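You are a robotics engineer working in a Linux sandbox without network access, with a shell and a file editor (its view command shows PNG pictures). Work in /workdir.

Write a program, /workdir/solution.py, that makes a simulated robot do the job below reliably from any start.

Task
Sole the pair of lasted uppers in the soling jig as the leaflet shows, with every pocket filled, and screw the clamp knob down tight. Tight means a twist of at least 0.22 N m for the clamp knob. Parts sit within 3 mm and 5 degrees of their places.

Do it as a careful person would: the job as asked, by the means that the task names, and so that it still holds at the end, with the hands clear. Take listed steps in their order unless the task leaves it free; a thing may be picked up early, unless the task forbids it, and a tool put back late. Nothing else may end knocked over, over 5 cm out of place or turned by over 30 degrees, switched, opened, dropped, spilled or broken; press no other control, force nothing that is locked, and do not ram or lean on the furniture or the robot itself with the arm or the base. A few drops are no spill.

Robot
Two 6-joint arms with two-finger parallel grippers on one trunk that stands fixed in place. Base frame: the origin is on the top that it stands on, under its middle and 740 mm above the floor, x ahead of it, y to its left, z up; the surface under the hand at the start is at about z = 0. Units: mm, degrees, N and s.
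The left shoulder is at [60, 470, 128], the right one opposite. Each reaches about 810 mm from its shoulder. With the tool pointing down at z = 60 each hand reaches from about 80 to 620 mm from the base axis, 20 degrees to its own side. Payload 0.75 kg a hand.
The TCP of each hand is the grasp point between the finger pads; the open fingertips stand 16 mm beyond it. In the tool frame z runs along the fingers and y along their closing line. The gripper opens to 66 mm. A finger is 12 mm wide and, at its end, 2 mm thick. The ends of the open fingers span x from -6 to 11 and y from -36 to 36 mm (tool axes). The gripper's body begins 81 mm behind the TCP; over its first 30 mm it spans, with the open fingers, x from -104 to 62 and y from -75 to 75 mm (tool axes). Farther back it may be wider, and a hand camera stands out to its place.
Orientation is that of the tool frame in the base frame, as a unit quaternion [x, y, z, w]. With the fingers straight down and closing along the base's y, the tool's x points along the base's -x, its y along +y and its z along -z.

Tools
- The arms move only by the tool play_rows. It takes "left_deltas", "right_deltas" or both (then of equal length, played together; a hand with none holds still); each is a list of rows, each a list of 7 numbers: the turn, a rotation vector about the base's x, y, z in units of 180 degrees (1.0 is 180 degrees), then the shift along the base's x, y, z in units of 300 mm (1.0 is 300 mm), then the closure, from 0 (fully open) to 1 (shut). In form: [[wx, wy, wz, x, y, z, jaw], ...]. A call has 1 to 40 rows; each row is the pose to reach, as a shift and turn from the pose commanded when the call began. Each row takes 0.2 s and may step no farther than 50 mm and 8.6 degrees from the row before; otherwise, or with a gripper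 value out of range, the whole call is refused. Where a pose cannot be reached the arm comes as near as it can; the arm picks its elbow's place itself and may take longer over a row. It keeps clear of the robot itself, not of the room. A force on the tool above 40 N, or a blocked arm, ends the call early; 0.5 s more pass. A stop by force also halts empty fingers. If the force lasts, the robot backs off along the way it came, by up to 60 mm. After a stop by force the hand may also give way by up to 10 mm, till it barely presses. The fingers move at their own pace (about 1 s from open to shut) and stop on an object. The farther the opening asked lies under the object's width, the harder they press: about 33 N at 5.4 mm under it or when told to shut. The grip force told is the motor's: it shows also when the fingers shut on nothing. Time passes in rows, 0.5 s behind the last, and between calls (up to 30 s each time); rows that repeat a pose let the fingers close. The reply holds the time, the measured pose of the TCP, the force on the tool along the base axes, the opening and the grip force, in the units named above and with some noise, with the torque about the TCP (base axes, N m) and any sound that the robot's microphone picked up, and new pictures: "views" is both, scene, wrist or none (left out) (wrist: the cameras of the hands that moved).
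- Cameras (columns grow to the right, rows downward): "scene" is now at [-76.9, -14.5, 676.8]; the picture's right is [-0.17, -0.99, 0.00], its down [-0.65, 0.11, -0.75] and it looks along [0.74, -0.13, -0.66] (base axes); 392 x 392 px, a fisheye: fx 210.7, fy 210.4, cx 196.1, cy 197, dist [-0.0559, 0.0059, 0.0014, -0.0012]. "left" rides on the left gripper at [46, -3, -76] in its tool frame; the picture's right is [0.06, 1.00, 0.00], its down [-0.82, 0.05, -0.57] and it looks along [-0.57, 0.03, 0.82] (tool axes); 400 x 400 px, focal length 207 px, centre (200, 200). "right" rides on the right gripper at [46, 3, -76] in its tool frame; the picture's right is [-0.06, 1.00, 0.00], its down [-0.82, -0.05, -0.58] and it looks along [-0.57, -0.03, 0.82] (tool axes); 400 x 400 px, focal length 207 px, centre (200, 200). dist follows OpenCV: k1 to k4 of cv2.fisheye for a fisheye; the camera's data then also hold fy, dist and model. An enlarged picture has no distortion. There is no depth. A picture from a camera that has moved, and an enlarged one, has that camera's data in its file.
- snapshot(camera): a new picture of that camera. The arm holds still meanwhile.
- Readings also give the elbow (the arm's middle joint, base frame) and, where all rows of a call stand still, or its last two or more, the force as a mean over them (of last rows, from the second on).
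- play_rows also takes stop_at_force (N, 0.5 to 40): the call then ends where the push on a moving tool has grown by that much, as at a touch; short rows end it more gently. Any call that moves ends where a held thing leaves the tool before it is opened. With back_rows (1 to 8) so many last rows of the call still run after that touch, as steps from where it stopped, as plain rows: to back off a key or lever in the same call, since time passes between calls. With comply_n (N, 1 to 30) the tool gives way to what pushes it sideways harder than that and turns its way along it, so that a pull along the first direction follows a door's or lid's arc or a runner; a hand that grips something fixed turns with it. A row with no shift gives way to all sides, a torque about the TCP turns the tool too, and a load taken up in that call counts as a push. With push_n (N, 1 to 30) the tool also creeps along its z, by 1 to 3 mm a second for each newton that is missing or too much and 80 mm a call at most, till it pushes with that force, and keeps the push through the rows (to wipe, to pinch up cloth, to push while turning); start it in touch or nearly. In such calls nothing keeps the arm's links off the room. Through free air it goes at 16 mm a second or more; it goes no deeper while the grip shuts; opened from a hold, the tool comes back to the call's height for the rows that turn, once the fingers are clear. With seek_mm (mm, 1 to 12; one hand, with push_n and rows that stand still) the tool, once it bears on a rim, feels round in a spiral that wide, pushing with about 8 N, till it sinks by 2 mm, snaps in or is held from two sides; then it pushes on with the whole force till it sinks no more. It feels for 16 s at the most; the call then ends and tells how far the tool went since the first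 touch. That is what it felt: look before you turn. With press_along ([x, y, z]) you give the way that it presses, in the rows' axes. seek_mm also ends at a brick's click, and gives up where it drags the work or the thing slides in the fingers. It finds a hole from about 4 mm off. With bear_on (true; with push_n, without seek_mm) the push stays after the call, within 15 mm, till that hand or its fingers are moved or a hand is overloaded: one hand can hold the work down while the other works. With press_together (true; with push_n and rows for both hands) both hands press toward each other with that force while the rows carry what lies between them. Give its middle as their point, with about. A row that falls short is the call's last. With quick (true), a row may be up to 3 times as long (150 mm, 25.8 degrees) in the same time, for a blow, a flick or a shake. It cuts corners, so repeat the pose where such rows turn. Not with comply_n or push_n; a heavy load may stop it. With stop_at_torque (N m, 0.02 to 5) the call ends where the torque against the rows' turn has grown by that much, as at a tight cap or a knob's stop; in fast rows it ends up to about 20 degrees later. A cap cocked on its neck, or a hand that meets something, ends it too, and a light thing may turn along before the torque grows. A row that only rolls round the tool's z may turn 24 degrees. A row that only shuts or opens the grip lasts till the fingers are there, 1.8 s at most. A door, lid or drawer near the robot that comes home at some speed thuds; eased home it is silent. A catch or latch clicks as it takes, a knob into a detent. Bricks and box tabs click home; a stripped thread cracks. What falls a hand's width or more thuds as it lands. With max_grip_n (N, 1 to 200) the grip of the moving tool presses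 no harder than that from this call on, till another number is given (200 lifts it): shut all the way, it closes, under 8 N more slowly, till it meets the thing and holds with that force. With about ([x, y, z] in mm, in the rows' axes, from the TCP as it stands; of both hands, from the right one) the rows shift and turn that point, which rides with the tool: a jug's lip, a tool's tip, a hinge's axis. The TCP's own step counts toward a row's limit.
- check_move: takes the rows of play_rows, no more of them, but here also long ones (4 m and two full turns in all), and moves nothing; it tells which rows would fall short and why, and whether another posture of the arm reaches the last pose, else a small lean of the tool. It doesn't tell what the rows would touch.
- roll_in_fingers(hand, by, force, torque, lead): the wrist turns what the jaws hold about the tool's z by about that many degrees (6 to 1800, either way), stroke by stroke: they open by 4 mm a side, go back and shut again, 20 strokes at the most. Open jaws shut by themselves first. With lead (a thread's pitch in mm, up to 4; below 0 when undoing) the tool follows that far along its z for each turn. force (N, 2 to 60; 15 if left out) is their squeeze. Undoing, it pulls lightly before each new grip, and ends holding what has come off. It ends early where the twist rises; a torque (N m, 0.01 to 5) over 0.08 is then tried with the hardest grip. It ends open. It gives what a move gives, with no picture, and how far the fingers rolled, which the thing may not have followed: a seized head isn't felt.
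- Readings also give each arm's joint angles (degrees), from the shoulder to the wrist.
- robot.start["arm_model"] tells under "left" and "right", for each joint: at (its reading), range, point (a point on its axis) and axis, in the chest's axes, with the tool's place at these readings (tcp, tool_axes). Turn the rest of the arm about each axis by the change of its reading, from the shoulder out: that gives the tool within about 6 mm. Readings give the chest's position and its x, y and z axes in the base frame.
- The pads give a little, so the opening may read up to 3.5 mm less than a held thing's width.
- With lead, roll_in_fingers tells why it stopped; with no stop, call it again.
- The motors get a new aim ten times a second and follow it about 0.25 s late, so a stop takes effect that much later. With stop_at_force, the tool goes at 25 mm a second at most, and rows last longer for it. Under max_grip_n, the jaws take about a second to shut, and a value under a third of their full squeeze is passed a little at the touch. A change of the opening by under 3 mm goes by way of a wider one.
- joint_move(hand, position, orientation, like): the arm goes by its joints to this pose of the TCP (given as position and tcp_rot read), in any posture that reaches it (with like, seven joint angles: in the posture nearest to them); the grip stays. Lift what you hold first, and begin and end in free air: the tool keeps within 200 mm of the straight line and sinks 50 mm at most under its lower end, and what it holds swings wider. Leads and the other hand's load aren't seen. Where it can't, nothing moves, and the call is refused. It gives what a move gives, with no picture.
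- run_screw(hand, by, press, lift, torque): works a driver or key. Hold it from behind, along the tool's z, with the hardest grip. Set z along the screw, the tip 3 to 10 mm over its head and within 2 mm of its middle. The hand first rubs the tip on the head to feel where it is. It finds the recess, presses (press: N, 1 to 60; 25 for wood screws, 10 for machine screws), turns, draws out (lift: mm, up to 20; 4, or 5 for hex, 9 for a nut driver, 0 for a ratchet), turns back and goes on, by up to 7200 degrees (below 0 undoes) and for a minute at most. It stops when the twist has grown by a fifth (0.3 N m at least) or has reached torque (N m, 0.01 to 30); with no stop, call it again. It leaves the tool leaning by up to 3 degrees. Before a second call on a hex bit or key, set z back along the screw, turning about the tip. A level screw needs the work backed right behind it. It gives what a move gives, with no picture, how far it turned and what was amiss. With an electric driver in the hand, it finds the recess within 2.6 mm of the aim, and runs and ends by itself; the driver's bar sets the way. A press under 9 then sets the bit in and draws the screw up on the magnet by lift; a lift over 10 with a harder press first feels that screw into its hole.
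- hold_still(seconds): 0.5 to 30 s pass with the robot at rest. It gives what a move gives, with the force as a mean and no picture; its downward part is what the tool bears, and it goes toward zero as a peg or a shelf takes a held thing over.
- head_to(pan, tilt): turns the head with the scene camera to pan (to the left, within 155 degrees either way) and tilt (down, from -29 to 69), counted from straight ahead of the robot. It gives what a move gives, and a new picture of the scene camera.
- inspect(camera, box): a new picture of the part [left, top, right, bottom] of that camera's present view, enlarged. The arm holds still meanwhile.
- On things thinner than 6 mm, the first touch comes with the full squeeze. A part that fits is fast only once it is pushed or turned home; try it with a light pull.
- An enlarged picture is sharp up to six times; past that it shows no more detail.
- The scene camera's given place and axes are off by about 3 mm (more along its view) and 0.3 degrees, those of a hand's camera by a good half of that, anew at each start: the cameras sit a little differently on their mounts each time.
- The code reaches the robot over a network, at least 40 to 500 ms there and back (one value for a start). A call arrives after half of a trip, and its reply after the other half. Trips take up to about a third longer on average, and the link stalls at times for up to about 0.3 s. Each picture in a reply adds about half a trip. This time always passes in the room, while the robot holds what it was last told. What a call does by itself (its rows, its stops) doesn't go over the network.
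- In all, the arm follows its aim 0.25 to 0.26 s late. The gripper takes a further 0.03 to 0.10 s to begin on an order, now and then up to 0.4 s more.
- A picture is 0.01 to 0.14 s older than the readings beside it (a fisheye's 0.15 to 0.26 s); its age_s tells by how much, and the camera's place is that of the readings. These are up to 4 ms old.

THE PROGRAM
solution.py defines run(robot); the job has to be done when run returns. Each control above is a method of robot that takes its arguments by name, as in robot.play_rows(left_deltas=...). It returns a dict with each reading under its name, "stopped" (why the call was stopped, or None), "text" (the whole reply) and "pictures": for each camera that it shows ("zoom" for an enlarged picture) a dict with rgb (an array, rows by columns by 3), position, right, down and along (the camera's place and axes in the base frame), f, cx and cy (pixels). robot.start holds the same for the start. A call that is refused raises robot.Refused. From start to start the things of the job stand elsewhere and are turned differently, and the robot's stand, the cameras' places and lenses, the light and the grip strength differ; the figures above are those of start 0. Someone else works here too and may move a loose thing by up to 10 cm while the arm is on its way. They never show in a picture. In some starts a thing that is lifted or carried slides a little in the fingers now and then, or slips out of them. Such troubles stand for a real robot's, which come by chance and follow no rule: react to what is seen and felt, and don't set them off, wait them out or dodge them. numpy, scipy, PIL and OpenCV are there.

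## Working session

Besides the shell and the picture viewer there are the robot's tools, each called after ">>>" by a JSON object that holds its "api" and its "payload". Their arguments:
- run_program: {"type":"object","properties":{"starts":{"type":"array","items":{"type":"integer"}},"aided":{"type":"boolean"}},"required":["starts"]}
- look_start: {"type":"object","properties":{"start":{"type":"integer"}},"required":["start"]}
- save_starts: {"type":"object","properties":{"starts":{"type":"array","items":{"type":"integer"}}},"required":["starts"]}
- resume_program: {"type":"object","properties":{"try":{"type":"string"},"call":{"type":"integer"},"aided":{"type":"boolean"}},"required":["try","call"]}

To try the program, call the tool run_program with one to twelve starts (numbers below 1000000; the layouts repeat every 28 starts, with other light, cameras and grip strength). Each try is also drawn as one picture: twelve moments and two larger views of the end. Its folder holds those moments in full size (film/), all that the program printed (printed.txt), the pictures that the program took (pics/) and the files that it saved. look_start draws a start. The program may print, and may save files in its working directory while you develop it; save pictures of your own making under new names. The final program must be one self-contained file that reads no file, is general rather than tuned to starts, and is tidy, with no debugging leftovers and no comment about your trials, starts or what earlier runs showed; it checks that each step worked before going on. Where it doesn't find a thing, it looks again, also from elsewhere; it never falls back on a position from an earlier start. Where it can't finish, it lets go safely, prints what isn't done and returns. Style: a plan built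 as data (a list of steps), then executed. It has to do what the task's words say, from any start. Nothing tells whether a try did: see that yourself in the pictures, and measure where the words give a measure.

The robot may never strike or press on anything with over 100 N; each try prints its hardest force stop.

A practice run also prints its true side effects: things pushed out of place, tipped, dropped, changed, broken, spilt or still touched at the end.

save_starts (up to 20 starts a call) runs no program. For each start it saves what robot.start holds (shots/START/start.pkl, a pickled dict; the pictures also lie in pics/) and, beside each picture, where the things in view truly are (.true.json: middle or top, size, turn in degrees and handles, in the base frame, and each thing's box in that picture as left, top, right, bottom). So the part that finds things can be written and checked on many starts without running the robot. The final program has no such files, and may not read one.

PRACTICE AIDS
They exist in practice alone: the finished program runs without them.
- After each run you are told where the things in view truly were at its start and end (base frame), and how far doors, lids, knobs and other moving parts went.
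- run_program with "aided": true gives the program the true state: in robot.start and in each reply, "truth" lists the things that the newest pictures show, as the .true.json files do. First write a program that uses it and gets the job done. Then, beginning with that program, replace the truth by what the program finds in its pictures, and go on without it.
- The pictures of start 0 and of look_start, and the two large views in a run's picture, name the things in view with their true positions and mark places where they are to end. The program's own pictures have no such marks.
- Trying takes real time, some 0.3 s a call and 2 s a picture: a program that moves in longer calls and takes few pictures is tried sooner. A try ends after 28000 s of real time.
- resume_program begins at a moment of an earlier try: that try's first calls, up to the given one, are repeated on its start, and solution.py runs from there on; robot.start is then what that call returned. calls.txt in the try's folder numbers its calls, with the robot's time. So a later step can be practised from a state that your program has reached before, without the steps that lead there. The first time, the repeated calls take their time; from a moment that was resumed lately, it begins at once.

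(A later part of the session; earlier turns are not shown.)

```bash
cd /workdir && ls && wc -l src/*.py && cat mk.py ed.py t_dev.py
```

```text
L.py
R.py
S.py
a.py
armobs.pkl
dev.py
ed.py
explib.py
jigobs.pkl
jigobs2.pkl
kin.py
knob_cases.pkl
lay
m_arm.py
m_bel.py
m_blk.py
m_c.py
m_c2.py
m_cams.py
m_cap.py
m_chk.py
m_chk2.py
m_chk3.py
m_far.py
m_finger.py
m_flush.py
m_fric.py
m_jig.py
m_jig2.py
m_jig3.py
m_knob.py
m_knob2.py
m_leaf.py
m_leaf2.py
m_mid.py
m_miss.py
m_mos.py
m_mount.py
m_one.py
m_one2.py
m_out.py
m_out2.py
m_own.py
m_parts.py
m_plan.py
m_ref.py
m_rest.py
m_seat.py
m_st.py
m_stiff.py
m_sur.py
m_sur2.py
m_tap.py
m_tilt.py
m_tilt2.py
m_tilt3.py
m_up2.py
m_up3.py
m_upper.py
m_wall.py
m_wall2.py
m_z.py
mk.py
model_bar.pkl
model_cap.pkl
model_knob.pkl
model_light.pkl
model_midsole.pkl
model_outsole.pkl
model_outsole2.pkl
model_outsole3.pkl
model_pad.pkl
model_shank.pkl
model_upper.pkl
model_upper2.pkl
mont.py
partviews.pkl
pics
runs
shots
solution.py
src
src_021
src_023
src_028
src_032
start0
t_cal.py
t_col.py
t_dev.py
t_fine.py
t_fric.py
t_prec.py
t_sur.py
x_bar.py
x_chk.py
x_knob.py
x_press.py
x_shank.py
x_tap.py
  132 src/a_geo.py
  310 src/b_fit.py
  259 src/c_arm.py
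  209 src/d_shapes.py
  310 src/e_scene.py
  161 src/f_plan.py
  535 src/g_job.py
 1916 total
import sys,glob
# mk.py [extra file | python statement]... -> solution.py from src/*.py
s=''.join(open(f).read() for f in sorted(glob.glob('src/*.py')))
import base64
for e in sys.argv[1:]: s+='\nRESUME='+repr(base64.b64encode(open(e,'rb').read()))+'\n' if e.endswith('.pkl') else '\n\n'+(open(e).read() if e.endswith('.py') else e+'\n')
open('solution.py','w').write(s); compile(s,'solution.py','exec'); print(len(s.splitlines()),'lines')
def sub(f,a,b,n=1):
    f='/workdir/src/'+f if '/' not in f and f[1]=='_' and f[0] in 'abcdefgh' else f
    s=open(f).read(); assert s.count(a)>=1,(f,a); open(f,'w').write(s.replace(a,b,n))
def between(f,a,b,new):
    f='/workdir/src/'+f if '/' not in f and f[1]=='_' and f[0] in 'abcdefgh' else f
    s=open(f).read(); i=s.index(a); j=s.index(b,i) if b else len(s); open(f,'w').write(s[:i]+new+s[j:])
import pickle, time, traceback, copy, builtins
_OUT = []
def print(*a, **k):
    _OUT.append(' '.join(map(str, a)))
np.set_printoptions(precision=2, suppress=True, linewidth=200)
LOG, STATE, _look, _run, _tiles = [], dict(step='prep', n=0), Scene.look, run, Scene.tiles
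def _draw(fit, view, text):
    im = cv2.resize(np.clip(view.rgb[..., ::-1], 0, 255).astype(np.uint8), None, fx=1.5, fy=1.5, interpolation=cv2.INTER_CUBIC)
    for e, (f, w) in zip(fit.edges, fit.picks):
        for u, k in zip(e.pixels, w):
            cv2.circle(im, tuple(np.round(((u + .5) * 1.5 - .5) * 16).astype(int)), 14, (0, 255, 0) if k > .4 else (0, 0, 255), -1, cv2.LINE_AA, 4)
    cv2.putText(im, text, (3, 14), 0, .5, (0, 255, 255))
    return im
def look(self, arm, view, focus, *a, **k):
    fit = _look(self, arm, view, focus, *a, **k); STATE['n'] += 1; n = STATE['n']
    txt = ' '.join(f'{t.name[-11:]}:{fit.score[t]:.2f}/{fit.count[t]:.0f}' for t in focus)
    d = untwist(inv(arm.pose()) @ arm.pose(fit.values))
    if VERBOSE: print(f'  L{n} {txt} sur {fit.surprise:.1f} arm {d[:3].round(1)} own {(fit.values[focus[0].name] - self.belief[focus[0].name]).round(1)}')
    cv2.imwrite(f'L{n:03d}.jpg', _draw(fit, view, f'{n} {STATE["step"]} {txt}'))
    LOG.append(dict(n=n, step=STATE['step'], view={**view.__dict__, 'rgb': view.rgb.astype(np.uint8)}, cam=arm.camera(fit.values), tool=arm.pose(fit.values), gap=arm.gap, side=arm.side, joints=arm.joints,
                    focus=[t.name for t in focus], things={t.name: (t.kind.name, t.pose(fit.values)) for t in self.things()}))
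    return fit
def tiles(self):
    v = _tiles(self); LOG.append(dict(n=-1, tiles=[{**t.__dict__, 'rgb': t.rgb.astype(np.uint8)} for t in v])); return v
Scene.look, Scene.tiles = look, tiles
def _wrap(cls, name, after):
    old = getattr(cls, name)
    def new(self, *a, **k):
        r = old(self, *a, **k); after(self, r, *a, **k); return r
    setattr(cls, name, new)
_wrap(Arm, 'set_gap', lambda s, r, g: print(f'  gap {g:.1f} -> {s.gap} {s.grip}N z {s.pose()[2,3]:.1f} F {s.force}'))
_wrap(Job, 'choose', lambda s, r, step, *a: print(f'  choice {r[0].name} {r[0].pose()[:2,3].round()} {r[1].arm.side} cost {r[1].cost:.1f} w {r[1].grasp.width:.0f} lean {np.degrees(np.arccos(min(1,-r[1].grasp.tool[2,2]))):.0f}', 'RELAY' if r[2] is not None else ''))
def _known(s, r, views, *a):
    print('  found: missing', [p.name for p in s.missing()], 'raised', [(p.name, *p.middle().round().tolist()) for p in s.loose() if p.known and p.middle()[2] > 1])
    if len(views) == 1: STATE['n'] += 1; cv2.imwrite(f'L{STATE["n"]:03d}.jpg', views[0].rgb[..., ::-1].astype(np.uint8)); LOG.append(dict(n=-2, view={**views[0].__dict__, 'rgb': views[0].rgb.astype(np.uint8)}, cam=a[0](views[0], s.belief))); print(f'  L{STATE["n"]} search')
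_wrap(Scene, 'find_parts', _known)
_wrap(Job, 'examine', lambda s, r, p: print('  examined', p.name, p.middle().round(1), round(yaw_of(p.pose())), 'tilt', round(tilt_of(p.pose()), 1), s.belief.deviation(p.name)))
class Counting:
    def __init__(s, r): s.r, s.start, s.Refused, s.calls, s.clock = r, r.start, r.Refused, 0, 0
    def __getattr__(s, name):
        def f(**k):
            rep = getattr(s.r, name)(**k); s.calls += 1; s.clock = rep.get('clock', s.clock)
            for key in rep:
                if 'sound' in key or 'hear' in key: print('  SOUND', rep[key])
            if rep.get('stopped'): print('  STOP', name, rep['stopped'])
            if name == 'play_rows' and 'short' in rep['text']: print('  SHORT', [l for l in rep['text'].split('\n') if 'short' in l])
            return rep
        return f
STOP, TOURS, RESUME, MOVES, VERBOSE = None, (), None, False, True
def _go(s, r, goal, step=25.0, **k):
    if MOVES and step <= 8: print('    go', step, (s.pose()[:3, 3] - goal[:3, 3]).round(1), untwist(s.pose() @ inv(goal))[3:].round(1))
_wrap(Arm, 'go', _go)
def dump(job):
    nm = lambda p: None if p is None else getattr(p, 'name', None) or p.side
    return dict(belief=job.belief.__dict__, calls=job.robot.calls, placed={k: v.name for k, v in job.placed.items()},
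                arms=[{k: v for k, v in a.__dict__.items() if k not in ('robot', 'belief', 'reply')} for a in job.arms],
                things={t.name: {**{k: v for k, v in t.__dict__.items() if k not in ('belief', 'kind')}, 'parent': nm(t.parent)} for t in [job.scene.jig, job.scene.leaflet] + job.scene.parts})
def restore(robot, d):
    init = Arm.__init__
    def fake(self, robot, side, belief): self.__dict__.update(d['arms'][side == 'right']); self.robot, self.belief = robot, belief
    Arm.__init__ = fake; job = Job(robot); Arm.__init__ = init
    job.belief.__dict__.update(d['belief']); T = {t.name: t for t in [job.scene.jig, job.scene.leaflet] + job.scene.parts}; T.update({a.side: a for a in job.arms})
    for n, v in d['things'].items(): T[n].__dict__.update(v); T[n].parent = T.get(v['parent'])
    job.placed = {k: T[v] for k, v in d['placed'].items()}
    return job
def tour(job, step):
    part = job.placed[step.name]; STATE['step'] = 'tour ' + step.name; ground = job.scene.ground()
    for side in ('left', 'right'):
        arm = job.arms[side == 'right']; sign = SIDES[side]; arm.closure = 0.0; n = 0
        c = carry(job.scene.jig.pose(), [-10, 50 * sign, part.pose()[2, 3] + part.kind.height / 2])
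        for yaw, lean, bearing, dist in ((0, 5, 0, 200), (90, 10, -90, 200), (-90, 25, -90, 210), (170, 10, -30, 200), (-140, 30, -40, 220), (40, 35, -50, 210), (-40, 20, -40, 190), (130, 25, -60, 220)):
            R = turn('z', sign * bearing) @ turn('y', -lean) @ turn('z', sign * (yaw - bearing)) @ DOWN
            for extra in (0, 30, 60):
                T = shift(*(c - (dist + extra) * carry(R, [-0.12, 0, 0.99]) - carry(R, arm.mount()[:3, 3]))) @ R
                if arm.slack(arm.solve(T)) < 0 or ground.room(carry(shift(z=-10) @ T, hand_points(FULL_GAP))) < 11: continue
                try: job.travel(arm, T); job.observe(arm, [job.scene.jig], least=0.0)
                except Trouble as e: print(e)
                break
def _step(name):
    old = getattr(Job, name)
    def new(self, step):
        STATE['step'] = step.name; print(f'== {step.name} call {self.robot.calls} t {self.robot.clock:.0f}')
        if step.name == STOP: raise SystemExit
        r = old(self, step)
        if step.name in TOURS: tour(self, step)
        return r
    setattr(Job, name, new)
for _n in {s.action for s in PLAN} - {'clear_hands'}: _step(_n)
def run(robot):
    robot = Counting(robot); t0 = time.time()
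    try:
        if RESUME:
            d = pickle.loads(__import__('base64').b64decode(RESUME)); robot.calls = d['calls']; job = restore(robot, d)
            if 'EXPERIMENT' in globals(): EXPERIMENT(job)
            else:
                for step in PLAN:
                    if step.name not in job.placed and not job.carry_out(step): break
                job.clear_hands()
        else: _run(robot)
    except SystemExit: pass
    except Exception: print('CRASH', traceback.format_exc())
    print('END calls', robot.calls, 't', robot.clock, 'real', round(time.time() - t0))
    pickle.dump(LOG, open('log.pkl', 'wb')); open('out.txt', 'w').write('\n'.join(_OUT) + '\n')
    builtins.print('\n'.join(l[-300:] for l in _OUT if not l.startswith((' ', '==')))[-700:])
```

```bash
cd /workdir && sed -n 1,420p src/g_job.py
```

```text
# ---------------------------------------------------------------- the job

Step = namedtuple('Step', 'action name side kind base seat entry', defaults=[None] * 5)
"""Put a part of a kind on the base at the seat (in the base's frame); it is guided over the last entry mm."""


def soling_plan():
    def pocket(side, centre):
        return shift(centre[0], centre[1] * SIDES[side], MIDSOLE_BED - POCKET_DEPTH)

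    def place(side, name, *details):
        return Step('place', f'{side} {name}', side, *details)

    steps = [Step('prepare', 'finding the things')]
    steps += [place(side, 'outsole', OUTSOLE[side], 'jig', shift(2.6, 62 * sign, PLATE_TOP), 6) for side, sign in SIDES.items()]
    steps += [place(side, 'midsole', MIDSOLE[side], f'{side} outsole', shift(z=OUTSOLE_FLOOR), 6) for side in SIDES]
    steps += [place(side, kind.name, kind, f'{side} midsole', pocket(side, centre), POCKET_DEPTH)
              for kind, centre in ((SHANK, SHANK_POCKET), (LIGHT, LIGHT_POCKET)) for side in SIDES]
    steps += [place(side, f'{where} pad', PAD, f'{side} midsole', pocket(side, centre), POCKET_DEPTH)
              for side in SIDES for where, centre in zip(('heel', 'outer', 'inner'), ROUND_POCKETS)]
    steps += [place(side, 'upper', UPPER[side], f'{side} midsole', shift(z=MIDSOLE_BED), 6) for side in SIDES]
    steps += [place(side, 'cap', CAP, f'{side} upper', shift(NECK[0], NECK[1] * sign, CAP_SEAT), NECK_TOP - CAP_SEAT)
              for side, sign in SIDES.items()]
    steps += [Step('place', 'press bar', None, BAR, 'jig', flat(STUD_X, 0, BAR_SEAT, 90), STUD_TOP - BAR_SEAT),
              Step('place', 'clamp knob', None, KNOB, 'jig', shift(STUD_X, 0, THREAD_START), STUD_TOP - THREAD_START),
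              Step('tighten', 'tightening', base='clamp knob'),
              Step('check_clamp', 'checking the clamp', base='clamp knob'),
              Step('clear_hands', 'clearing the hands')]
    return steps


PLAN = soling_plan()
STROKE, PITCH, TIGHT = 300.0, 1.25, 0.42  # the twist that counts as tight leaves room for the wrist's friction
VANTAGES = ((0, 10, -40), (80, 15, -100), (-60, 22, -60), (-140, 22, -50), (30, 25, -30), (-100, 12, -60), (120, 22, -70),
            (-30, 28, -90), (0, 5, 0), (90, 5, 0), (-90, 5, 0), (180, 5, 0))  # the left hand's yaw, lean and the lean's bearing


def sinks(step):
    """Whether the part goes wholly into a pocket, where the fingertips cannot follow it."""
    return step.entry == step.kind.height


def proud(part, seat):
    """How far the highest point of a part's lower edge stands above its seat."""
    return carry(inv(seat) @ part.pose(), at_height(part.kind.blocks[0][0], 0))[:, 2].max()


def likeness(part, before, after):
    """How alike the near top edge of a held part shows in two pictures; it moves far if the part swings in the fingers."""
    way = unit(inv(part.local())[:2, 0])
    edge = [*(way * ((part.kind.blocks[0][0] @ way).max() - 0.5)), part.kind.height - 0.3]
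    centre = before.pixels(carry(inv(part.parent.mount()) @ part.local(), [edge]))[0] + [0, 2]

    def slopes(view, half):
        grid = np.stack(np.meshgrid(np.arange(-10, 11), np.arange(-half, half + 1)), 2)
        return np.diff(np.log(view.colours(centre + grid) + 10), axis=0)

    return cv2.matchTemplate(slopes(after, 5), slopes(before, 4), cv2.TM_CCOEFF_NORMED).max()


class Job:
    """Carries out the steps of the plan."""

    def __init__(self, robot):
        self.robot, self.belief = robot, Belief()
        self.arms = [Arm(robot, side, self.belief) for side in SIDES]
        self.scene = Scene(robot, self.belief, [step.kind for step in PLAN if step.kind])
        self.placed, self.failed_holds = {'jig': self.scene.jig}, set()

    # getting about

    def held(self, arm):
        return next((part for part in self.scene.parts if part.known and part.parent is arm), None)

    @staticmethod
    def rest(arm):
        return arm.solve(shift(230, 560 * SIDES[arm.side], 330) @ DOWN)

    def park(self, arm):
        if norm(arm.joints - self.rest(arm)) > 10:
            self.drive(arm, self.rest(arm))

    def drive(self, arm, joints):
        part = self.held(arm)
        points = hand_points(max(arm.gap, FULL_GAP * (1 - arm.closure)))
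        if part:
            points = np.vstack([points, carry(part.local(), part.kind.skin)])
        arm.follow(route(arm, self.scene.ground(part), points, joints))

    @staticmethod
    def rise(arm, height):
        """Go straight up; after a stop, this also makes the commanded pose known again."""
        T = arm.pose()
        stages = [raised(arm, T, T[2, 3] + height * share) for share in np.linspace(0.2, 1, 5)]
        arm.follow([joints for joints in stages if joints is not None] or [arm.joints], learn=arm.synced)
        if not arm.synced:
            arm.jump(arm.joints)

    def travel(self, arm, T, gap=None):
        """Go to T, or as near as the arm reaches, with the other arm out of the way; the fingers go to the gap meanwhile."""
        if gap is not None:
            arm.closure = closure_for(gap)
        for other in self.arms:
            if other is not arm:
                self.park(other)
        joints = raised(arm, T, 0)
        if joints is None:
            raise Trouble('the pose is out of reach')
        self.drive(arm, joints)

    # finding things

    def vantages(self, arm, point, distance):
        """Tool poses, with room all round, from which the hand's camera looks at a point in various ways."""
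        sign, ground = SIDES[arm.side], self.scene.ground()
        for yaw, lean, bearing in VANTAGES:
            R = turn('z', sign * bearing) @ turn('y', -lean) @ turn('z', sign * (yaw - bearing)) @ DOWN
            eye = point - distance * carry(R, [-0.2, 0, 0.98])
            T = shift(*(eye - carry(R, arm.mount()[:3, 3]))) @ R
            if arm.slack(arm.solve(T)) >= 0 and ground.room(carry(shift(z=-20) @ T, hand_points(FULL_GAP))) >= 15 and not arm.barred(T, FULL_GAP):
                yield T

    def nearest_first(self, point):
        return sorted(self.arms, key=lambda arm: norm(arm.shoulder - point))

    def prepare(self, step):
        scene = self.scene
        for arm in self.arms:
            arm.jump(self.rest(arm))
        views = scene.tiles()
        scene.find_fixtures(views)
        scene.find_parts(views, scene.head_camera, ['head'])
        for arm in self.arms:
            self.calibrate(arm)
        self.search()

    def survey(self):
        """Find the loose parts anew; those that lie elsewhere than before may have fallen, and need a closer look."""
        scene = self.scene
        lying_about = [part for part in scene.loose() if not part.known or part.parent is None]
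        before = [(part.kind, part.middle()) for part in lying_about if part.known and not part.unsure]
        for part in lying_about:
            part.known = False
        scene.find_parts(scene.tiles(), scene.head_camera, ['head'])
        self.search()
        for part in lying_about:
            part.unsure = part.known and (part.middle()[2] > 1 or all(
                norm(part.middle() - middle) > 10 for kind, middle in before if kind is part.kind))

    def search(self):
        """Look with the hands' cameras for the parts that the head does not see."""
        scene = self.scene
        corners = [carry(scene.leaflet.pose(), [110, y, 0]) for y in (-260, 260)]
        others = [np.array([x, y * sign, 0]) for x, y in ((420, 500), (380, 260), (120, 200)) for sign in (-1, 1)]
        for point in corners + [carry(scene.jig.pose(), [0, y, 20]) for y in (-60, 60)] + others:
            if not scene.missing():
                break
            arm = self.nearest_first(point)[0]
            for T in islice(self.vantages(arm, point, 330), 1):
                self.travel(arm, T, FULL_GAP)
                self.find_by_hand(arm)

    def find_by_hand(self, arm):
        self.scene.find_parts([arm.view()], lambda view, values: arm.camera(values), arm.groups)

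    def examine(self, part):
        """Look from several sides at a part that may lie aslant, on something, or otherwise than the head saw it."""
        ground, point = self.scene.ground(part), part.middle()
        part.put(part.pose() if part.parent else ground.resting(part.kind, levelled(part.pose())), free(4, 6))
        for arm, T in islice(((arm, T) for arm in self.nearest_first(point) for T in self.vantages(arm, point, 210)), 3):
            self.travel(arm, T, FULL_GAP)
            try:
                self.observe(arm, [part], search=20)
            except Trouble:
                part.known = False
                self.find_by_hand(arm)
                if not part.known:
                    raise
                part.loosen(free(2, 4))
        in_the_open = ground.room(carry(levelled(part.pose()), part.kind.feet + [0, 0, 0.5])) >= 2
        if in_the_open or part.middle()[2] < 2.5 and tilt_of(part.pose()) < 200 / part.kind.length:
            part.put(levelled(part.pose()), lying(1, 1))
        part.unsure = False

    def calibrate(self, arm):
        """Learn the arm's errors from looks at the jig in various postures."""
        jig, count = self.scene.jig, 0
        for T in self.vantages(arm, carry(jig.pose(), [0, 10 * SIDES[arm.side], 10]), 330):
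            self.travel(arm, T)
            view = arm.view()
            if not count:
                self.fit_mount(arm, view)
            rolls = [{(arm.groups[0], 5): roll} for roll in ((0,) if count else (-5, 0, 5))]
            fit = self.scene.look(arm, view, [jig], 24 if count else 40, rolls, (10, 5, 3, 2), near=0)
            if fit.score[jig] > 0.5:
                self.belief.accept(fit)
                count += 1
            if count == 5:
                break
        if count < 2:
            raise Trouble(f'the {arm.side} hand does not see the jig')

    def fit_mount(self, arm, view):
        def layout_from(values):
            return [(view, FINGERS[s], inv(arm.mount(values)) @ shift(y=s * arm.gap / 2), True) for s in (-1, 1)]

        depths = [{(arm.groups[2], 2): z} for z in (-6, -3, 0, 3, 6)]
        self.belief.accept(self.belief.fit(arm.groups[2:], layout_from, guesses=depths))

    def observe(self, arm, focus, search=0, least=0.4):
        """Look at these things with the hand's camera and take in what is seen."""
        view, fits = arm.view(), []
        for reach in sorted({search, 10, 30}):
            fits.append(self.scene.look(arm, view, focus, reach))
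            if fits[-1].score[focus[0]] > 0.72:
                break
        fit = max(fits, key=lambda fit: fit.score[focus[0]] - fit.surprise / 100)
        if fit.score[focus[0]] < least:
            raise Trouble(f'the {focus[0].kind.name} is not where it should be')
        self.belief.accept(fit)
        return view

    def step_back(self, arm):
        """Move the hand so that its camera sees aslant what lies below the fingers."""
        T, ground = arm.pose(), self.scene.ground()
        back = unit(T[:3, 0] * [1, 1, 0])
        for way, lift in ((60, 0), (60, 25), (35, 0)):
            goal = shift(*(way * back)) @ shift(z=lift) @ T
            if arm.slack(arm.solve(goal)) >= 0 and ground.room(carry(goal, hand_points(FULL_GAP))) >= 8:
                return self.travel(arm, goal, FULL_GAP)

    # picking and placing

    def candidates(self, step):
        """The loose parts that suit a step. One that has fallen on something comes first; else each side keeps to its own."""
        parts = [part for part in self.scene.loose(step.kind) if part.known]
        if not parts:
            raise Trouble(f'no {step.kind.name} is in sight')
        for part in parts:
            if part.unsure:
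                self.examine(part)
        count = sum(other.kind is step.kind and other.side == step.side and other.name not in self.placed for other in PLAN)
        perched = [part for part in parts if part.middle()[2] > 2.5]
        return perched or sorted(parts, key=lambda part: -SIDES.get(step.side, 0) * part.pose()[1, 3])[:count]

    def choose(self, step):
        """The part for a step, how to move it, and a spot on the table if it has to be set down on the way."""
        target = shift(z=step.entry + 0.6 - step.kind.grips[0].tips if sinks(step) else 0) @ self.placed[step.base].pose() @ step.seat
        holds = [(arm, grasp) for arm, grasp in product(self.arms, grasps(step.kind)) if (arm, id(grasp)) not in self.failed_holds]
        exact = [(arm, grasp) for arm, grasp in holds if grasp.cost < ROUGH]
        options = []
        for part in self.candidates(step):
            ground = self.scene.ground(part)
            places = stations(exact, ground, step.kind, target, step.entry + 6)
            choice = next(permitted(pairings(stations(exact, ground, step.kind, part.pose()), places)), NO_CHOICE)
            options.append((choice.cost, part, choice, None))
            if choice.cost > 14:
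                cost, first_leg, spot = relay(holds, ground, part, places)
                options.append((max(14, cost - 4), part, first_leg, spot))
            if choice.cost < 6:
                break
        cost, *best = min(options, key=lambda option: option[0])
        if cost == np.inf:
            self.rake(best[0])
            raise Trouble(f'no grip fitted the {step.kind.name} where it lay')
        return best

    def rake(self, part):
        """Draw a part over the table, out into the open, if there is a way."""
        for _, arm, tool, gap, way in islice(rakes(self.arms, self.scene.ground(part), part), 1):
            tool = shift(*-part.middle()) @ tool
            self.travel(arm, shift(*part.middle() + [0, 0, part.kind.height + 50]) @ tool, gap)
            part.loosen(lying(3, 3))
            self.observe(arm, [part], search=20)
            tool = shift(*part.middle()) @ tool
            arm.come_down(shift(z=15) @ tool, 2, 3)
            arm.go(tool, 3, learn=False)
            arm.go(shift(*way) @ tool, 5, learn=False)
            arm.go(shift(*0.9 * way + [0, 0, 25]) @ tool, 8, learn=False)

    def pick(self, part, choice):
        arm, grasp, kind = choice.arm, choice.grasp, part.kind

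        def goal(height):
            return part.pose() @ shift(z=height) @ turn('z', choice.turn) @ grasp.tool

        room = self.scene.ground(part).room(carry(goal(0), hand_points(grasp.width + 5)))
        above = kind.height + 7 - carry(grasp.tool, hand_points(grasp.width + 12))[:, 2].min()
        self.travel(arm, goal(above + 60), grasp.width + 5 + np.clip(room - 1, 0, 7))
        part.loosen(lying(3, 3))
        part.unsure = True
        self.observe(arm, [part], search=20)
        self.failed_holds.add((arm, id(grasp)))
        arm.go(goal(above))
        part.loosen(lying(1, 1))
        self.observe(arm, [part])
        if norm((arm.pose() - goal(above))[:2, 3]) > 1.5:
            arm.come_down(goal(above - 2), 2, 4)
        arm.come_down(goal(0.5), 2.5)
        arm.set_gap(0)
        if not grasp.width - 4.5 < arm.gap < grasp.width + 4:
            raise Trouble(f'the fingers did not close on the {kind.name}')
        found, pivot = inv(arm.pose()) @ part.pose() @ turn('z', choice.turn), grasp.tool @ shift(*FINGERTIP.mean(0))
        miss = untwist(inv(pivot) @ grasp.tool @ found @ pivot) * [1, 0, 1, 0.5, 1, 0]
        about = np.clip(kind.length / 60, 0.7, 2)
        part.put(inv(grasp.tool) @ pivot @ twist(miss) @ inv(pivot), [1.2, 0.7, 1.2, about, about, about], arm, pivot)
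        part.width, part.unsure = grasp.width, False
        self.failed_holds.clear()
        arm.go(shift(z=25) @ arm.pose(), 8)

    def lay_down(self, part, spot):
        """Set a held part on the table, and let go."""
        arm = part.parent
        goal = spot @ inv(part.local())
        self.travel(arm, shift(z=30) @ goal)
        arm.go(shift(z=-4) @ goal, 4, learn=False)
        arm.set_gap(part.width + 9)
        part.put(spot, lying(2, 2))
        self.rise(arm, 45)

    def insert(self, part, choice, step):
        """Work a held part into its seat, and let go. A part that sinks goes in gently, till the fingertips meet the rim."""
        arm, base, entry = choice.arm, self.placed[step.base], step.entry
        seat = step.seat @ turn('z', choice.place_turn)

        def goal(height):
            return shift(z=height) @ base.pose() @ seat @ inv(part.local())

        def observe(slide):
            part.loosen(free(slide, slide * part.kind.length / 100))
            return self.observe(arm, [part, base])

        self.travel(arm, goal(entry + 30))
        if base is not self.scene.jig:
            base.loosen(lying(0.3, 0.3))
        observe(1.0)
        lead, views = np.zeros(3), []
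        for attempt in range(8):
            arm.go(goal(entry + 7), 8)
            views.append(observe(0.5))
            stop = entry - carry(inv(part.local()), FINGERTIP)[:, 2].min()
            heights, push = ((entry + 2, stop + 0.2, stop - 1.3), 0) if sinks(step) else ((entry + 2, entry - 6, -2.5), 4)
            arm.wiggle_in(*(shift(*lead) @ goal(height) for height in heights), min(1.6 + 0.2 * attempt, 2.2), push)
            view = observe(0.0 if sinks(step) else 0.5)
            miss = (part.pose() - base.pose() @ seat)[:3, 3]
            print('   miss', untwist(inv(base.pose() @ seat) @ part.pose()).round(1), 'proud', round(miss[2] - stop if sinks(step) else proud(part, base.pose() @ seat), 1), 'stop', round(stop, 1), arm.force, 'like', round(likeness(part, views[0], view), 2) if sinks(step) else '')
            if not sinks(step):
                if proud(part, base.pose() @ seat) < 0.52 * entry:
                    break
            elif likeness(part, views[0], view) < 0.27:
                raise Trouble(f'the {part.kind.name} has swung in the fingers')
            elif miss[2] < min(stop + 1.8, entry - 2.5) and norm(miss[:2]) < 2.2:
                break
            lead -= [*np.clip(0.5 * miss[:2], -1.5, 1.5), 0.8 * (attempt < 4 and norm(miss[:2]) < 1.2)]
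        else:
            raise Trouble(f'the {part.kind.name} does not go into its place')
        arm.set_gap(part.width + 5)
        part.put(seat, [0.6, 0.6, 2.5, 2, 2, 1.5], base)
        part.unsure = True

    def check_by_touch(self, part, choice):
        """Press a part down into its pocket with the fingertips, which must then be level with the pocket's rim."""
        arm, base, kind = choice.arm, part.parent, part.kind

        def goal(height):
            return base.pose() @ part.before @ shift(z=kind.height - kind.grips[0].tips + height) @ choice.grasp.tool

        arm.go(goal(14), 6)
        arm.set_gap(1)
        for attempt in range(3):
            arm.wiggle_in(goal(7), goal(2), goal(-2.5), 1.0 + 0.6 * attempt, 3 + attempt)
            height = carry(inv(base.pose() @ part.before) @ arm.pose(), FINGERTIP)[:, 2].min() - kind.height
            print('   touch', round(height, 1), arm.force)
            arm.go(goal(20), 8)
            if -5 < height < 2.0:
                return
        raise Trouble(f'the {kind.name} is not flush with its pocket')

    def check_by_sight(self, part, choice, step):
        arm = choice.arm
        self.rise(arm, 30)
        self.step_back(arm)
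        self.observe(arm, [part], least=0.3)
        print('   rests', self.belief[part.name].round(1), round(proud(part, part.parent.pose() @ part.before), 1))
        if proud(part, part.parent.pose() @ part.before) > max(4.0, 0.3 * step.entry):
            raise Trouble(f'the {part.kind.name} is not down in its place')

    def place(self, step):
        part, choice, spot = self.choose(step)
        if spot is not None:
            self.pick(part, choice)
            self.lay_down(part, spot @ turn('z', choice.place_turn))
            part, choice, spot = self.choose(step)
            if spot is not None:
                raise Trouble(f'the {step.kind.name} still lies awkwardly')
        self.pick(part, choice)
        self.insert(part, choice, step)
        if sinks(step):
            self.check_by_touch(part, choice)
        else:
            self.check_by_sight(part, choice, step)
        part.put(part.before @ twist(self.belief[part.name] * [1, 1, 0, 0, 0, 1]), [0.4, 0.4, 0.2, 0.1, 0.1, 0.3], part.parent)
        part.done, self.placed[step.name] = True, part

    # tightening

    def wrench(self, knob):
        """The arm and the tool's pose, in the knob's frame, from which the last joint has a long stroke about its axis."""
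        for lean in range(9):
            for arm in self.nearest_first(knob.middle()):
                way = carry(inv(knob.pose()), arm.shoulder)
                tool = shift(z=11) @ turn('z', np.degrees(np.arctan2(way[1], way[0]))) @ turn('y', lean) @ DOWN @ shift(z=-14)
                if min(arm.slack(arm.solve(shift(z=z) @ knob.pose() @ tool @ turn('z', 90))) for z in (0, 10)) >= 2:
                    roll = arm.solve(knob.pose() @ tool)[5] * arm.sense[5]
                    return arm, tool @ turn('z', -STROKE / 2 - roll)
        raise Trouble('the knob is out of reach')

    def bar_askew(self, arm):
```

```bash
cd /workdir && sed -n 420,540p src/g_job.py; cat src/c_arm.py
```

```text
    def bar_askew(self, arm):
        """By how many degrees the hand's camera sees the bar turned out of its place."""
        bar = self.placed['press bar']
        bar.loosen([0.3, 0.3, 0, 0, 0, 8])
        self.belief.accept(self.scene.look(arm, arm.view(), [bar], guesses=[{(bar.name, 5): yaw} for yaw in range(-21, 22, 7)]))
        print('   bar', round(wrap(yaw_of(bar.local()) - 90, 180), 1), bar.local()[:3, 3].round(1))
        return wrap(yaw_of(bar.local()) - 90, 180)

    def turn_bar(self, degrees):
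        """Take hold of the bar beside the knob, and turn it about the stud."""
        bar = self.placed['press bar']
        choice = next(permitted(stations(product(self.arms, grasps(BAR)), self.scene.ground(bar), BAR, bar.pose())), None)
        if choice:
            arm = choice.arm
            self.travel(arm, shift(z=30) @ choice.tool, choice.grasp.width + 14)
            arm.come_down(shift(z=2) @ choice.tool, 2)
            arm.set_gap(0)
            arm.go(bar.pose() @ turn('z', degrees) @ inv(bar.pose()) @ arm.pose(), 2)
            arm.set_gap(choice.grasp.width + 14)
            self.rise(arm, 40)

    def stroke(self, arm, knob, tool):
        """Grip the knob, turn it as far as the wrist goes, and let go; whether it has got tight."""
        arm.come_down(knob.pose() @ tool, 1.5, 2)
        arm.set_gap(0)
        if not knob.width - 4.5 < arm.gap < knob.width + 2.5 or carry(inv(knob.pose()) @ arm.pose(), FINGERTIP)[:, 2].min() < 3:
            raise Trouble('the fingers did not close well on the knob')
        first, tight = arm.joints[5], False
        try:
            arm.roll(STROKE, 6, stop_at_torque=0.12)
        except Trouble:
            for _ in range(60):
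                if arm.twist > TIGHT or arm.joints[5] * arm.sense[5] > 168:
                    break
                arm.roll(3, 1.5)
                print(f'   tw {abs(arm.joints[5] - first):.1f} lag {abs(arm.aim[5] - arm.joints[5]):.1f} {arm.twist:.2f} gap {arm.gap}')
            tight = arm.twist > TIGHT
        print('   stroke', round(abs(arm.joints[5] - first)), round(arm.twist, 2), (arm.pose()[:3, 3] - knob.pose()[:3, 3]).round(1), knob.pose()[2, 3].round(1))
        knob.before = shift(z=-PITCH * abs(arm.joints[5] - first) / 360) @ knob.before
        arm.set_gap(knob.width + 12)
        if not arm.synced:
            self.rise(arm, 30)
        return tight

    def tighten(self, step):
        knob = self.placed[step.base]
        arm, tool = self.wrench(knob)
        print('  wrench', arm.side, np.degrees(np.arccos(-tool[2, 2])))
        self.travel(arm, shift(z=22) @ knob.pose() @ tool, knob.width + 12)
        for _ in range(14):
            knob.loosen([0, 0, 0.5, 0, 0, 0])
            self.observe(arm, [knob], least=0.3)
            askew = self.bar_askew(arm)
            if abs(askew) > 3.5:
                self.turn_bar(-askew)
                raise Trouble('the bar had turned')
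            if self.stroke(arm, knob, tool):
                return
            arm.follow(between(arm, arm.joints, arm.solve(shift(z=9) @ knob.pose() @ tool)), learn=False)
        raise Trouble('the knob does not get tight')

    def check_clamp(self, step):
        knob = self.placed[step.base]
        arm, tool = self.wrench(knob)
        self.travel(arm, shift(z=30) @ knob.pose() @ tool, FULL_GAP)
        self.step_back(arm)
        knob.loosen([0, 0, 2, 0, 0, 0])
        self.observe(arm, [knob], least=0.3)
        print('   tight', knob.pose()[2, 3].round(1))
        if knob.local()[2, 3] > BAR_SEAT + BAR.height + 3.5 or abs(self.bar_askew(arm)) > 5:
            raise Trouble('the knob and the bar do not sit right')

    # when something goes wrong

    def empty_hand(self, arm):
        """Get a hand empty and up in free air, from whatever state."""
        part = self.held(arm)
        if part and arm.gap < part.width - 5:
            part.known, part = False, None
        if not part and arm.closure == 1:
            arm.set_gap(arm.gap + 8)
        if arm.pose()[2, 3] < 200 or not arm.synced:
            self.rise(arm, 45)
        if part:
            ground, points = self.scene.ground(part), hand_points(part.width + 9)
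            spots = [spot @ turn('z', t) for spot in free_spots(ground, part.kind, (220, 0.5 * arm.shoulder[1])) for t in part.kind.turns]
            self.lay_down(part, min(spots, key=lambda spot: station_cost(arm, ground, points, spot @ inv(part.local()), 30)))

    def clear_hands(self, step=None):
        for arm in self.arms:
            self.empty_hand(arm)
        for arm in self.arms:
            self.park(arm)

    def carry_out(self, step):
        """Do a step; after a mishap, take stock and begin it again."""
        for attempt in range(6):
            try:
                if attempt and self.scene.leaflet.known:
                    self.clear_hands()
                    self.survey()
                getattr(self, step.action)(step)
                return True
            except (Trouble, self.robot.Refused) as trouble:
                print(f'{step.name}: {trouble}')
        return False


def run(robot):
    job = Job(robot)
    for number, step in enumerate(PLAN):
        if not job.carry_out(step):
            print('Not done:', ', '.join(step.name for step in PLAN[number:-1]))
            if job.scene.leaflet.known:
                job.carry_out(PLAN[-1])
            return


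# ---------------------------------------------------------------- the arms

SIDES = {'left': 1, 'right': -1}
DOWN = turn('y', 180)
FULL_GAP = 66.0
CAMERA_MOUNT = {'left': twist([46.78, -2.82, -75.81, -28.09, -26.41, 83.66]),
                'right': twist([46.60, 2.91, -76.05, -26.84, -28.53, 90.24])}


def closure_for(gap):
    return float(np.clip(1 - gap / FULL_GAP, 0, 1))


class Trouble(Exception):
    """A step did not go as it should."""


class Arm:
    """One arm: its kinematics, the estimate of its errors, and moves that make up for joint friction."""

    UPPER_ARM, BEND, FOREARM, HAND = 305.85, 11.23, 300.0, 199.8
    SAG = np.array([0.0, 0.175, 0.13, 0.6, 0.4, 0.0])
    FRICTION = np.array([0.11, 1.12, 0.25, 0.14, 0.15, 0.17])
    ERROR_SPREAD = [1.5, 1.0, 1.0, 4.0, 4.0, 4.0, 9.0, 5.0, 5.0, 0.5, 0.5, 0.3, 0.06, 0.06, 0.4, 0.4]
    MOUNT_SPREAD = [1.2, 1.2, 3.0, 0.2, 0.2, 0.2]
    DRIFT_SPREAD = [0.4, 0.4, 0.4, 0.08, 0.08, 0.08]

    def __init__(self, robot, side, belief):
        self.robot, self.side, self.belief = robot, side, belief
        model = robot.start['arm_model'][side]
        self.shoulder = np.array(model['point'][1]) + np.round(robot.start['chest position'])
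        self.sense = np.array([-1, 1, 1, -1, 1, -1.0]) if model['axis'][0][2] < 0 else np.ones(6)
        self.limits = np.array(model['range'])[[0, 1, 3, 4, 5, 6]]
        self.groups = [side + ' errors', side + ' drift', side + ' mount']
        for group, spread in zip(self.groups, (self.ERROR_SPREAD, self.DRIFT_SPREAD, self.MOUNT_SPREAD)):
            belief.reset(group, spread)
        self.heading, self.bias = np.zeros(6), np.zeros(6)
        self.closure, self.synced = 0.0, False
        self.read(robot.start)
        self.aim = self.last_look = self.joints
        self.told_mount = inv(self.forward(self.joints)) @ View(robot.start['pictures'][side]).given

    # kinematics

    def frames(self, joints):
        """The elbow, the wrist and the tool, without errors."""
        q = joints * self.sense
        waist = pose(self.shoulder) @ turn('z', q[0])
        elbow = waist @ turn('y', q[1] + self.BEND) @ shift(z=self.UPPER_ARM)
        wrist = elbow @ turn('y', q[2] - self.BEND) @ shift(z=self.FOREARM) @ turn('z', q[3])
        return elbow, wrist, wrist @ turn('y', q[4]) @ turn('z', q[5]) @ shift(z=self.HAND)

    def forward(self, joints):
        return self.frames(joints)[2]

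    def inverse(self, T):
        wrist = T[:3, 3] - T[:3, 2] * self.HAND - self.shoulder
        far, a, b = norm(wrist), self.UPPER_ARM, self.FOREARM
        if not 60 < far < a + b - 0.5:
            return None
        waist = np.degrees(np.arctan2(wrist[1], wrist[0]))
        slope = np.degrees(np.arctan2(norm(wrist[:2]), wrist[2]))
        upper = slope - np.degrees(np.arccos((a * a + far * far - b * b) / (2 * a * far)))
        fore = slope + np.degrees(np.arccos((b * b + far * far - a * a) / (2 * b * far)))
        M = (turn('z', waist) @ turn('y', fore)).T[:3, :3] @ T[:3, :3]
        hand = np.degrees([np.arctan2(M[1, 2], M[0, 2]), np.arccos(np.clip(M[2, 2], -1, 1)), np.arctan2(M[2, 1], -M[2, 0])])
        return np.r_[waist, upper - self.BEND, fore - upper + self.BEND, hand] * self.sense

    def gravity(self, joints):
        """Roughly the torque (N m) that the arm's weight puts on each joint."""
        elbow, wrist, tool = self.frames(joints)
        e, w = elbow[:3, 3], wrist[:3, 3]
        hand = w + 80 * tool[:3, 2]
        levers = [0.52 * (e - self.shoulder) + 0.7 * ((e + w) / 2 - self.shoulder) + 0.9 * (hand - self.shoulder),
                  0.35 * (w - e) + 0.9 * (hand - e), 0.9 * (hand - w), 0.9 * (hand - w)]
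        axes = [elbow[:3, 1], elbow[:3, 1], wrist[:3, 2], wrist[:3, 1]]
        torques = [9.81e-3 * (lever[0] * axis[1] - lever[1] * axis[0]) for lever, axis in zip(levers, axes)]
        return np.r_[0, torques, 0] * self.sense

    def _errors(self, joints, values):
        errors = values[self.groups[0]]
        offsets = errors[:6] + np.r_[0, errors[12:], 0] * self.gravity(joints)
        return offsets, pose(self.shoulder) @ twist(errors[6:12]) @ pose(-self.shoulder), twist(values[self.groups[1]])

    def pose(self, values=None, joints=None):
        """Where the tool truly is, as far as known."""
        joints = self.joints if joints is None else joints
        offsets, base, drift = self._errors(joints, values or self.belief)
        return base @ self.forward(joints + offsets) @ drift

    def mount(self, values=None):
        return CAMERA_MOUNT[self.side] @ twist((values or self.belief)[self.groups[2]])

    def solve(self, T):
        """The joint readings that truly put the tool at T, or None."""
        _, base, drift = self._errors(self.joints, self.belief)
        joints = self.inverse(inv(base) @ T @ inv(drift))
        return None if joints is None else joints - self._errors(joints, self.belief)[0]

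    def slack(self, joints):
        """How many degrees these joints keep from their limits and from a straight elbow or wrist."""
        if joints is None:
            return -99.0
        inside = np.minimum(joints - self.limits[:, 0], self.limits[:, 1] - joints).min()
        return min(inside - 4, joints[2] - self.BEND - 10, joints[4] - 10, 100 - abs(joints[3]))

    # readings

    def read(self, reply):
        side = self.side
        joints = np.array(reply[side + '_joint angles'])[[0, 1, 3, 4, 5, 6]]
        told = pose(reply[side + '_position'], Rotation.from_quat(reply[side + '_tcp_rot']).as_matrix())
        weights = 1 / np.array([0.12, 0.12, 0.12, 0.1, 0.1, 0.1])
        miss = [untwist(inv(told) @ self.forward(joints + step)) * weights for step in np.vstack([np.zeros(6), np.eye(6) * 0.1])]
        J = (np.array(miss[1:]) - miss[0]).T / 0.1
        self.joints = joints - np.linalg.solve(J.T @ J + np.eye(6) / 0.05 ** 2, J.T @ miss[0])
        self.gap, self.grip = reply[side + '_finger_gap'], reply[side + '_finger_force']
        self.force = np.array(reply.get(side + '_mean force', reply[side + '_wrist_force']))
        self.twist = -np.dot(reply[side + '_torque'], told[:3, 2])
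        self.reply = reply

    # moves

    def _aims(self, path):
        """What to command so that the joints follow this path in spite of sag and friction."""
        before, aims = self.joints, []
        for joints in path:
            moving = np.abs(joints - before) > 0.12
            self.heading = np.where(moving, np.sign(joints - before), self.heading)
            before = np.where(moving, joints, before)
            aims.append(joints - self._lag(joints))
        return aims

    def _lag(self, joints):
        return self.SAG * self.gravity(joints) - self.FRICTION * self.heading + self.bias

    def _steps(self, before, aim):
        """Joint aims from before (left out) to aim, close enough together for rows."""
        step = untwist(inv(self.forward(before)) @ self.forward(aim))
        if norm(step[:3]) < 48 and norm(step[3:]) < 8.3 and np.abs(aim - before).max() < 30:
            return [aim]
        return self._steps(before, (before + aim) / 2) + self._steps((before + aim) / 2, aim)

    def _rows(self, aims, closure):
        start, spin, rows = self.forward(self.aim), np.zeros(3), []
        for T in map(self.forward, aims):
            short = untwist(T @ inv(start))[3:]
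            spin = min(short, short - 360 * unit(short), key=lambda turned: norm(turned - spin))
            rows.append([*(spin / 180), *((T - start)[:3, 3] / 300), closure])
        return {self.side + '_deltas': np.array(rows).tolist()}

    def barred(self, T, gap):
        """Whether the robot keeps the tool from coming down to T, or a little beyond, as too near to its own body."""
        for post, far in ((self.shoulder[:2], 235), (np.zeros(2), 150)):
            if norm(post - T[:2, 3]) < far:
                descent = [self.solve(shift(*(3 * unit(post - T[:2, 3])), z) @ T) for z in (90, 45, 15, -3)]
                if any(joints is None for joints in descent):
                    return True
                path = [*np.linspace(self.joints, descent[0], 7)[1:], *descent[1:]]
                answer = self.robot.check_move(**self._rows([joints - self._lag(joints) for joints in path], closure_for(gap)))
                return bool(re.search(r'fall short: row [\d, ]*[6-9]', answer['text']))
        return False

    def send(self, aims, **options):
        """Play joint aims as rows."""
        aims = [step for before, aim in zip([self.aim] + aims, aims) for step in self._steps(before, aim)]
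        for first in range(0, len(aims), 40):
            chunk = aims[first:first + 40]
            self.read(self.robot.play_rows(**self._rows(chunk, self.closure), **options))
            self.aim = chunk[-1]
            behind = norm((self.forward(self.joints) - self.forward(self.aim))[:3, 3])
            if self.reply['stopped'] or behind > 45 or 'out of reach' in self.reply['text']:
                self.aim, self.synced = self.joints, False
                raise Trouble('the move ended early: ' + str(self.reply['stopped'] or 'the arm fell short'))

    def follow(self, path, learn=True, **options):
        """Go through these joint readings."""
        self.send(self._aims(path), **options)
        if learn:
            self.bias += np.clip(0.5 * (self.joints - self.aim - self._lag(self.joints)), -0.3, 0.3)

    def jump(self, joints):
        """Go by the joints, in free air; this also makes the commanded pose known."""
        aim = self._aims([joints])[0]
        T = self.forward(aim)
        like = np.insert(aim, 2, 0.0).tolist()
        self.read(self.robot.joint_move(hand=self.side, position=T[:3, 3].tolist(), like=like,
                                        orientation=Rotation.from_matrix(T[:3, :3]).as_quat().tolist()))
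        self.aim, self.synced = aim, True

    def line(self, goal, step=25.0, start=None):
        """The joints along the straight way to a true pose."""
        start = self.pose() if start is None else start
        way, spin = goal[:3, 3] - start[:3, 3], untwist(goal @ inv(start))[3:]
        count = int(max(norm(way) / step, norm(spin) / 6)) + 1
        shares = np.arange(1, count + 1) / count
        path = [self.solve(pose(start[:3, 3] + s * way, (twist([0, 0, 0, *(s * spin)]) @ start)[:3, :3])) for s in shares]
        if min(map(self.slack, path)) < -4:
            raise Trouble('the pose is out of reach')
        return path

    def go(self, goal, step=25.0, **options):
        self.follow(self.line(goal, step), **options)

    def come_down(self, goal, across, upright=1.6):
        """Sink slowly to a true pose. Friction spoils short moves back, so a miss is made good from above."""
        for tries_left in (3, 2, 1, 0):
            self.go(goal, 4.0)
            miss = self.pose()[:3, 3] - goal[:3, 3]
            astray = norm(miss[:2]) > across or miss[2] < -upright
            if not tries_left or not astray and miss[2] < upright:
                break
            if astray:
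                self.go(shift(z=9) @ goal, 5.0, learn=False)

    def wiggle_in(self, above, inside, home, radius, push):
        """Sink from above to home while the waist and the wrist sway the tool in small circles, widest till inside.

        Then press down by so many mm of command, and ease off again.
        """
        lead, sinking, rest = self.line(above, 3.0), self.line(inside, 0.8 / radius, above), self.line(home, 1.5, inside)
        path = np.array(lead + sinking + rest + rest[-1:])
        here = self.forward(sinking[0])[:2, 3]
        J = np.array([self.forward(sinking[0] + step)[:2, 3] - here for step in 0.1 * np.eye(6)]).T / 0.1
        free_joints = np.diag([1, 0, 0, 0.3, 1, 0])
        sway = free_joints @ J.T @ inv(J @ free_joints @ J.T)
        for k in range(len(sinking) + len(rest) - 1):
            size, phase = min(1.0, (k + 1) / 4) if k < len(sinking) else 0.5, k * 2 * np.pi / 6
            path[len(lead) + k] += size * (radius * sway @ [np.cos(phase), np.sin(phase)] + np.eye(6)[5] * 0.7 * np.sin(0.7 * phase))
        aims = self._aims(path)
        inward = 0.26 * unit(self.shoulder[:2] - home[:2, 3])
        down = self.solve(shift(*inward, -1) @ home) - rest[-1]
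        self.send([*aims, *(aims[-1] + down * push * share for share in (0.5, 1, 1, 1, 0.5, 0) if push)])

    def roll(self, degrees, pace, **options):
        """Turn the last joint alone, clockwise as seen along the tool."""
        count = int(abs(degrees) / pace + 0.99)
        self.send([self.aim + np.eye(6)[5] * self.sense * degrees * (k + 1) / count for k in range(count)], **options)

    def set_gap(self, gap):
        self.closure = closure_for(gap)
        self.send([self.aim])

    # pictures

    def view(self):
        """A picture of the hand's camera."""
        view = View(self.robot.snapshot(camera=self.side)['pictures'][self.side])
        joints = self.inverse(view.given @ inv(self.told_mount))
        if joints is not None and np.abs(wrap(joints - self.joints)).max() < 1:
            self.joints = self.joints + wrap(joints - self.joints)
        self.belief.fade(self.groups[1], np.exp(-norm(self.joints - self.last_look) / 40), self.DRIFT_SPREAD)
        self.last_look = self.joints
        return view

    def camera(self, values=None):
        return self.pose(values) @ self.mount(values)
```

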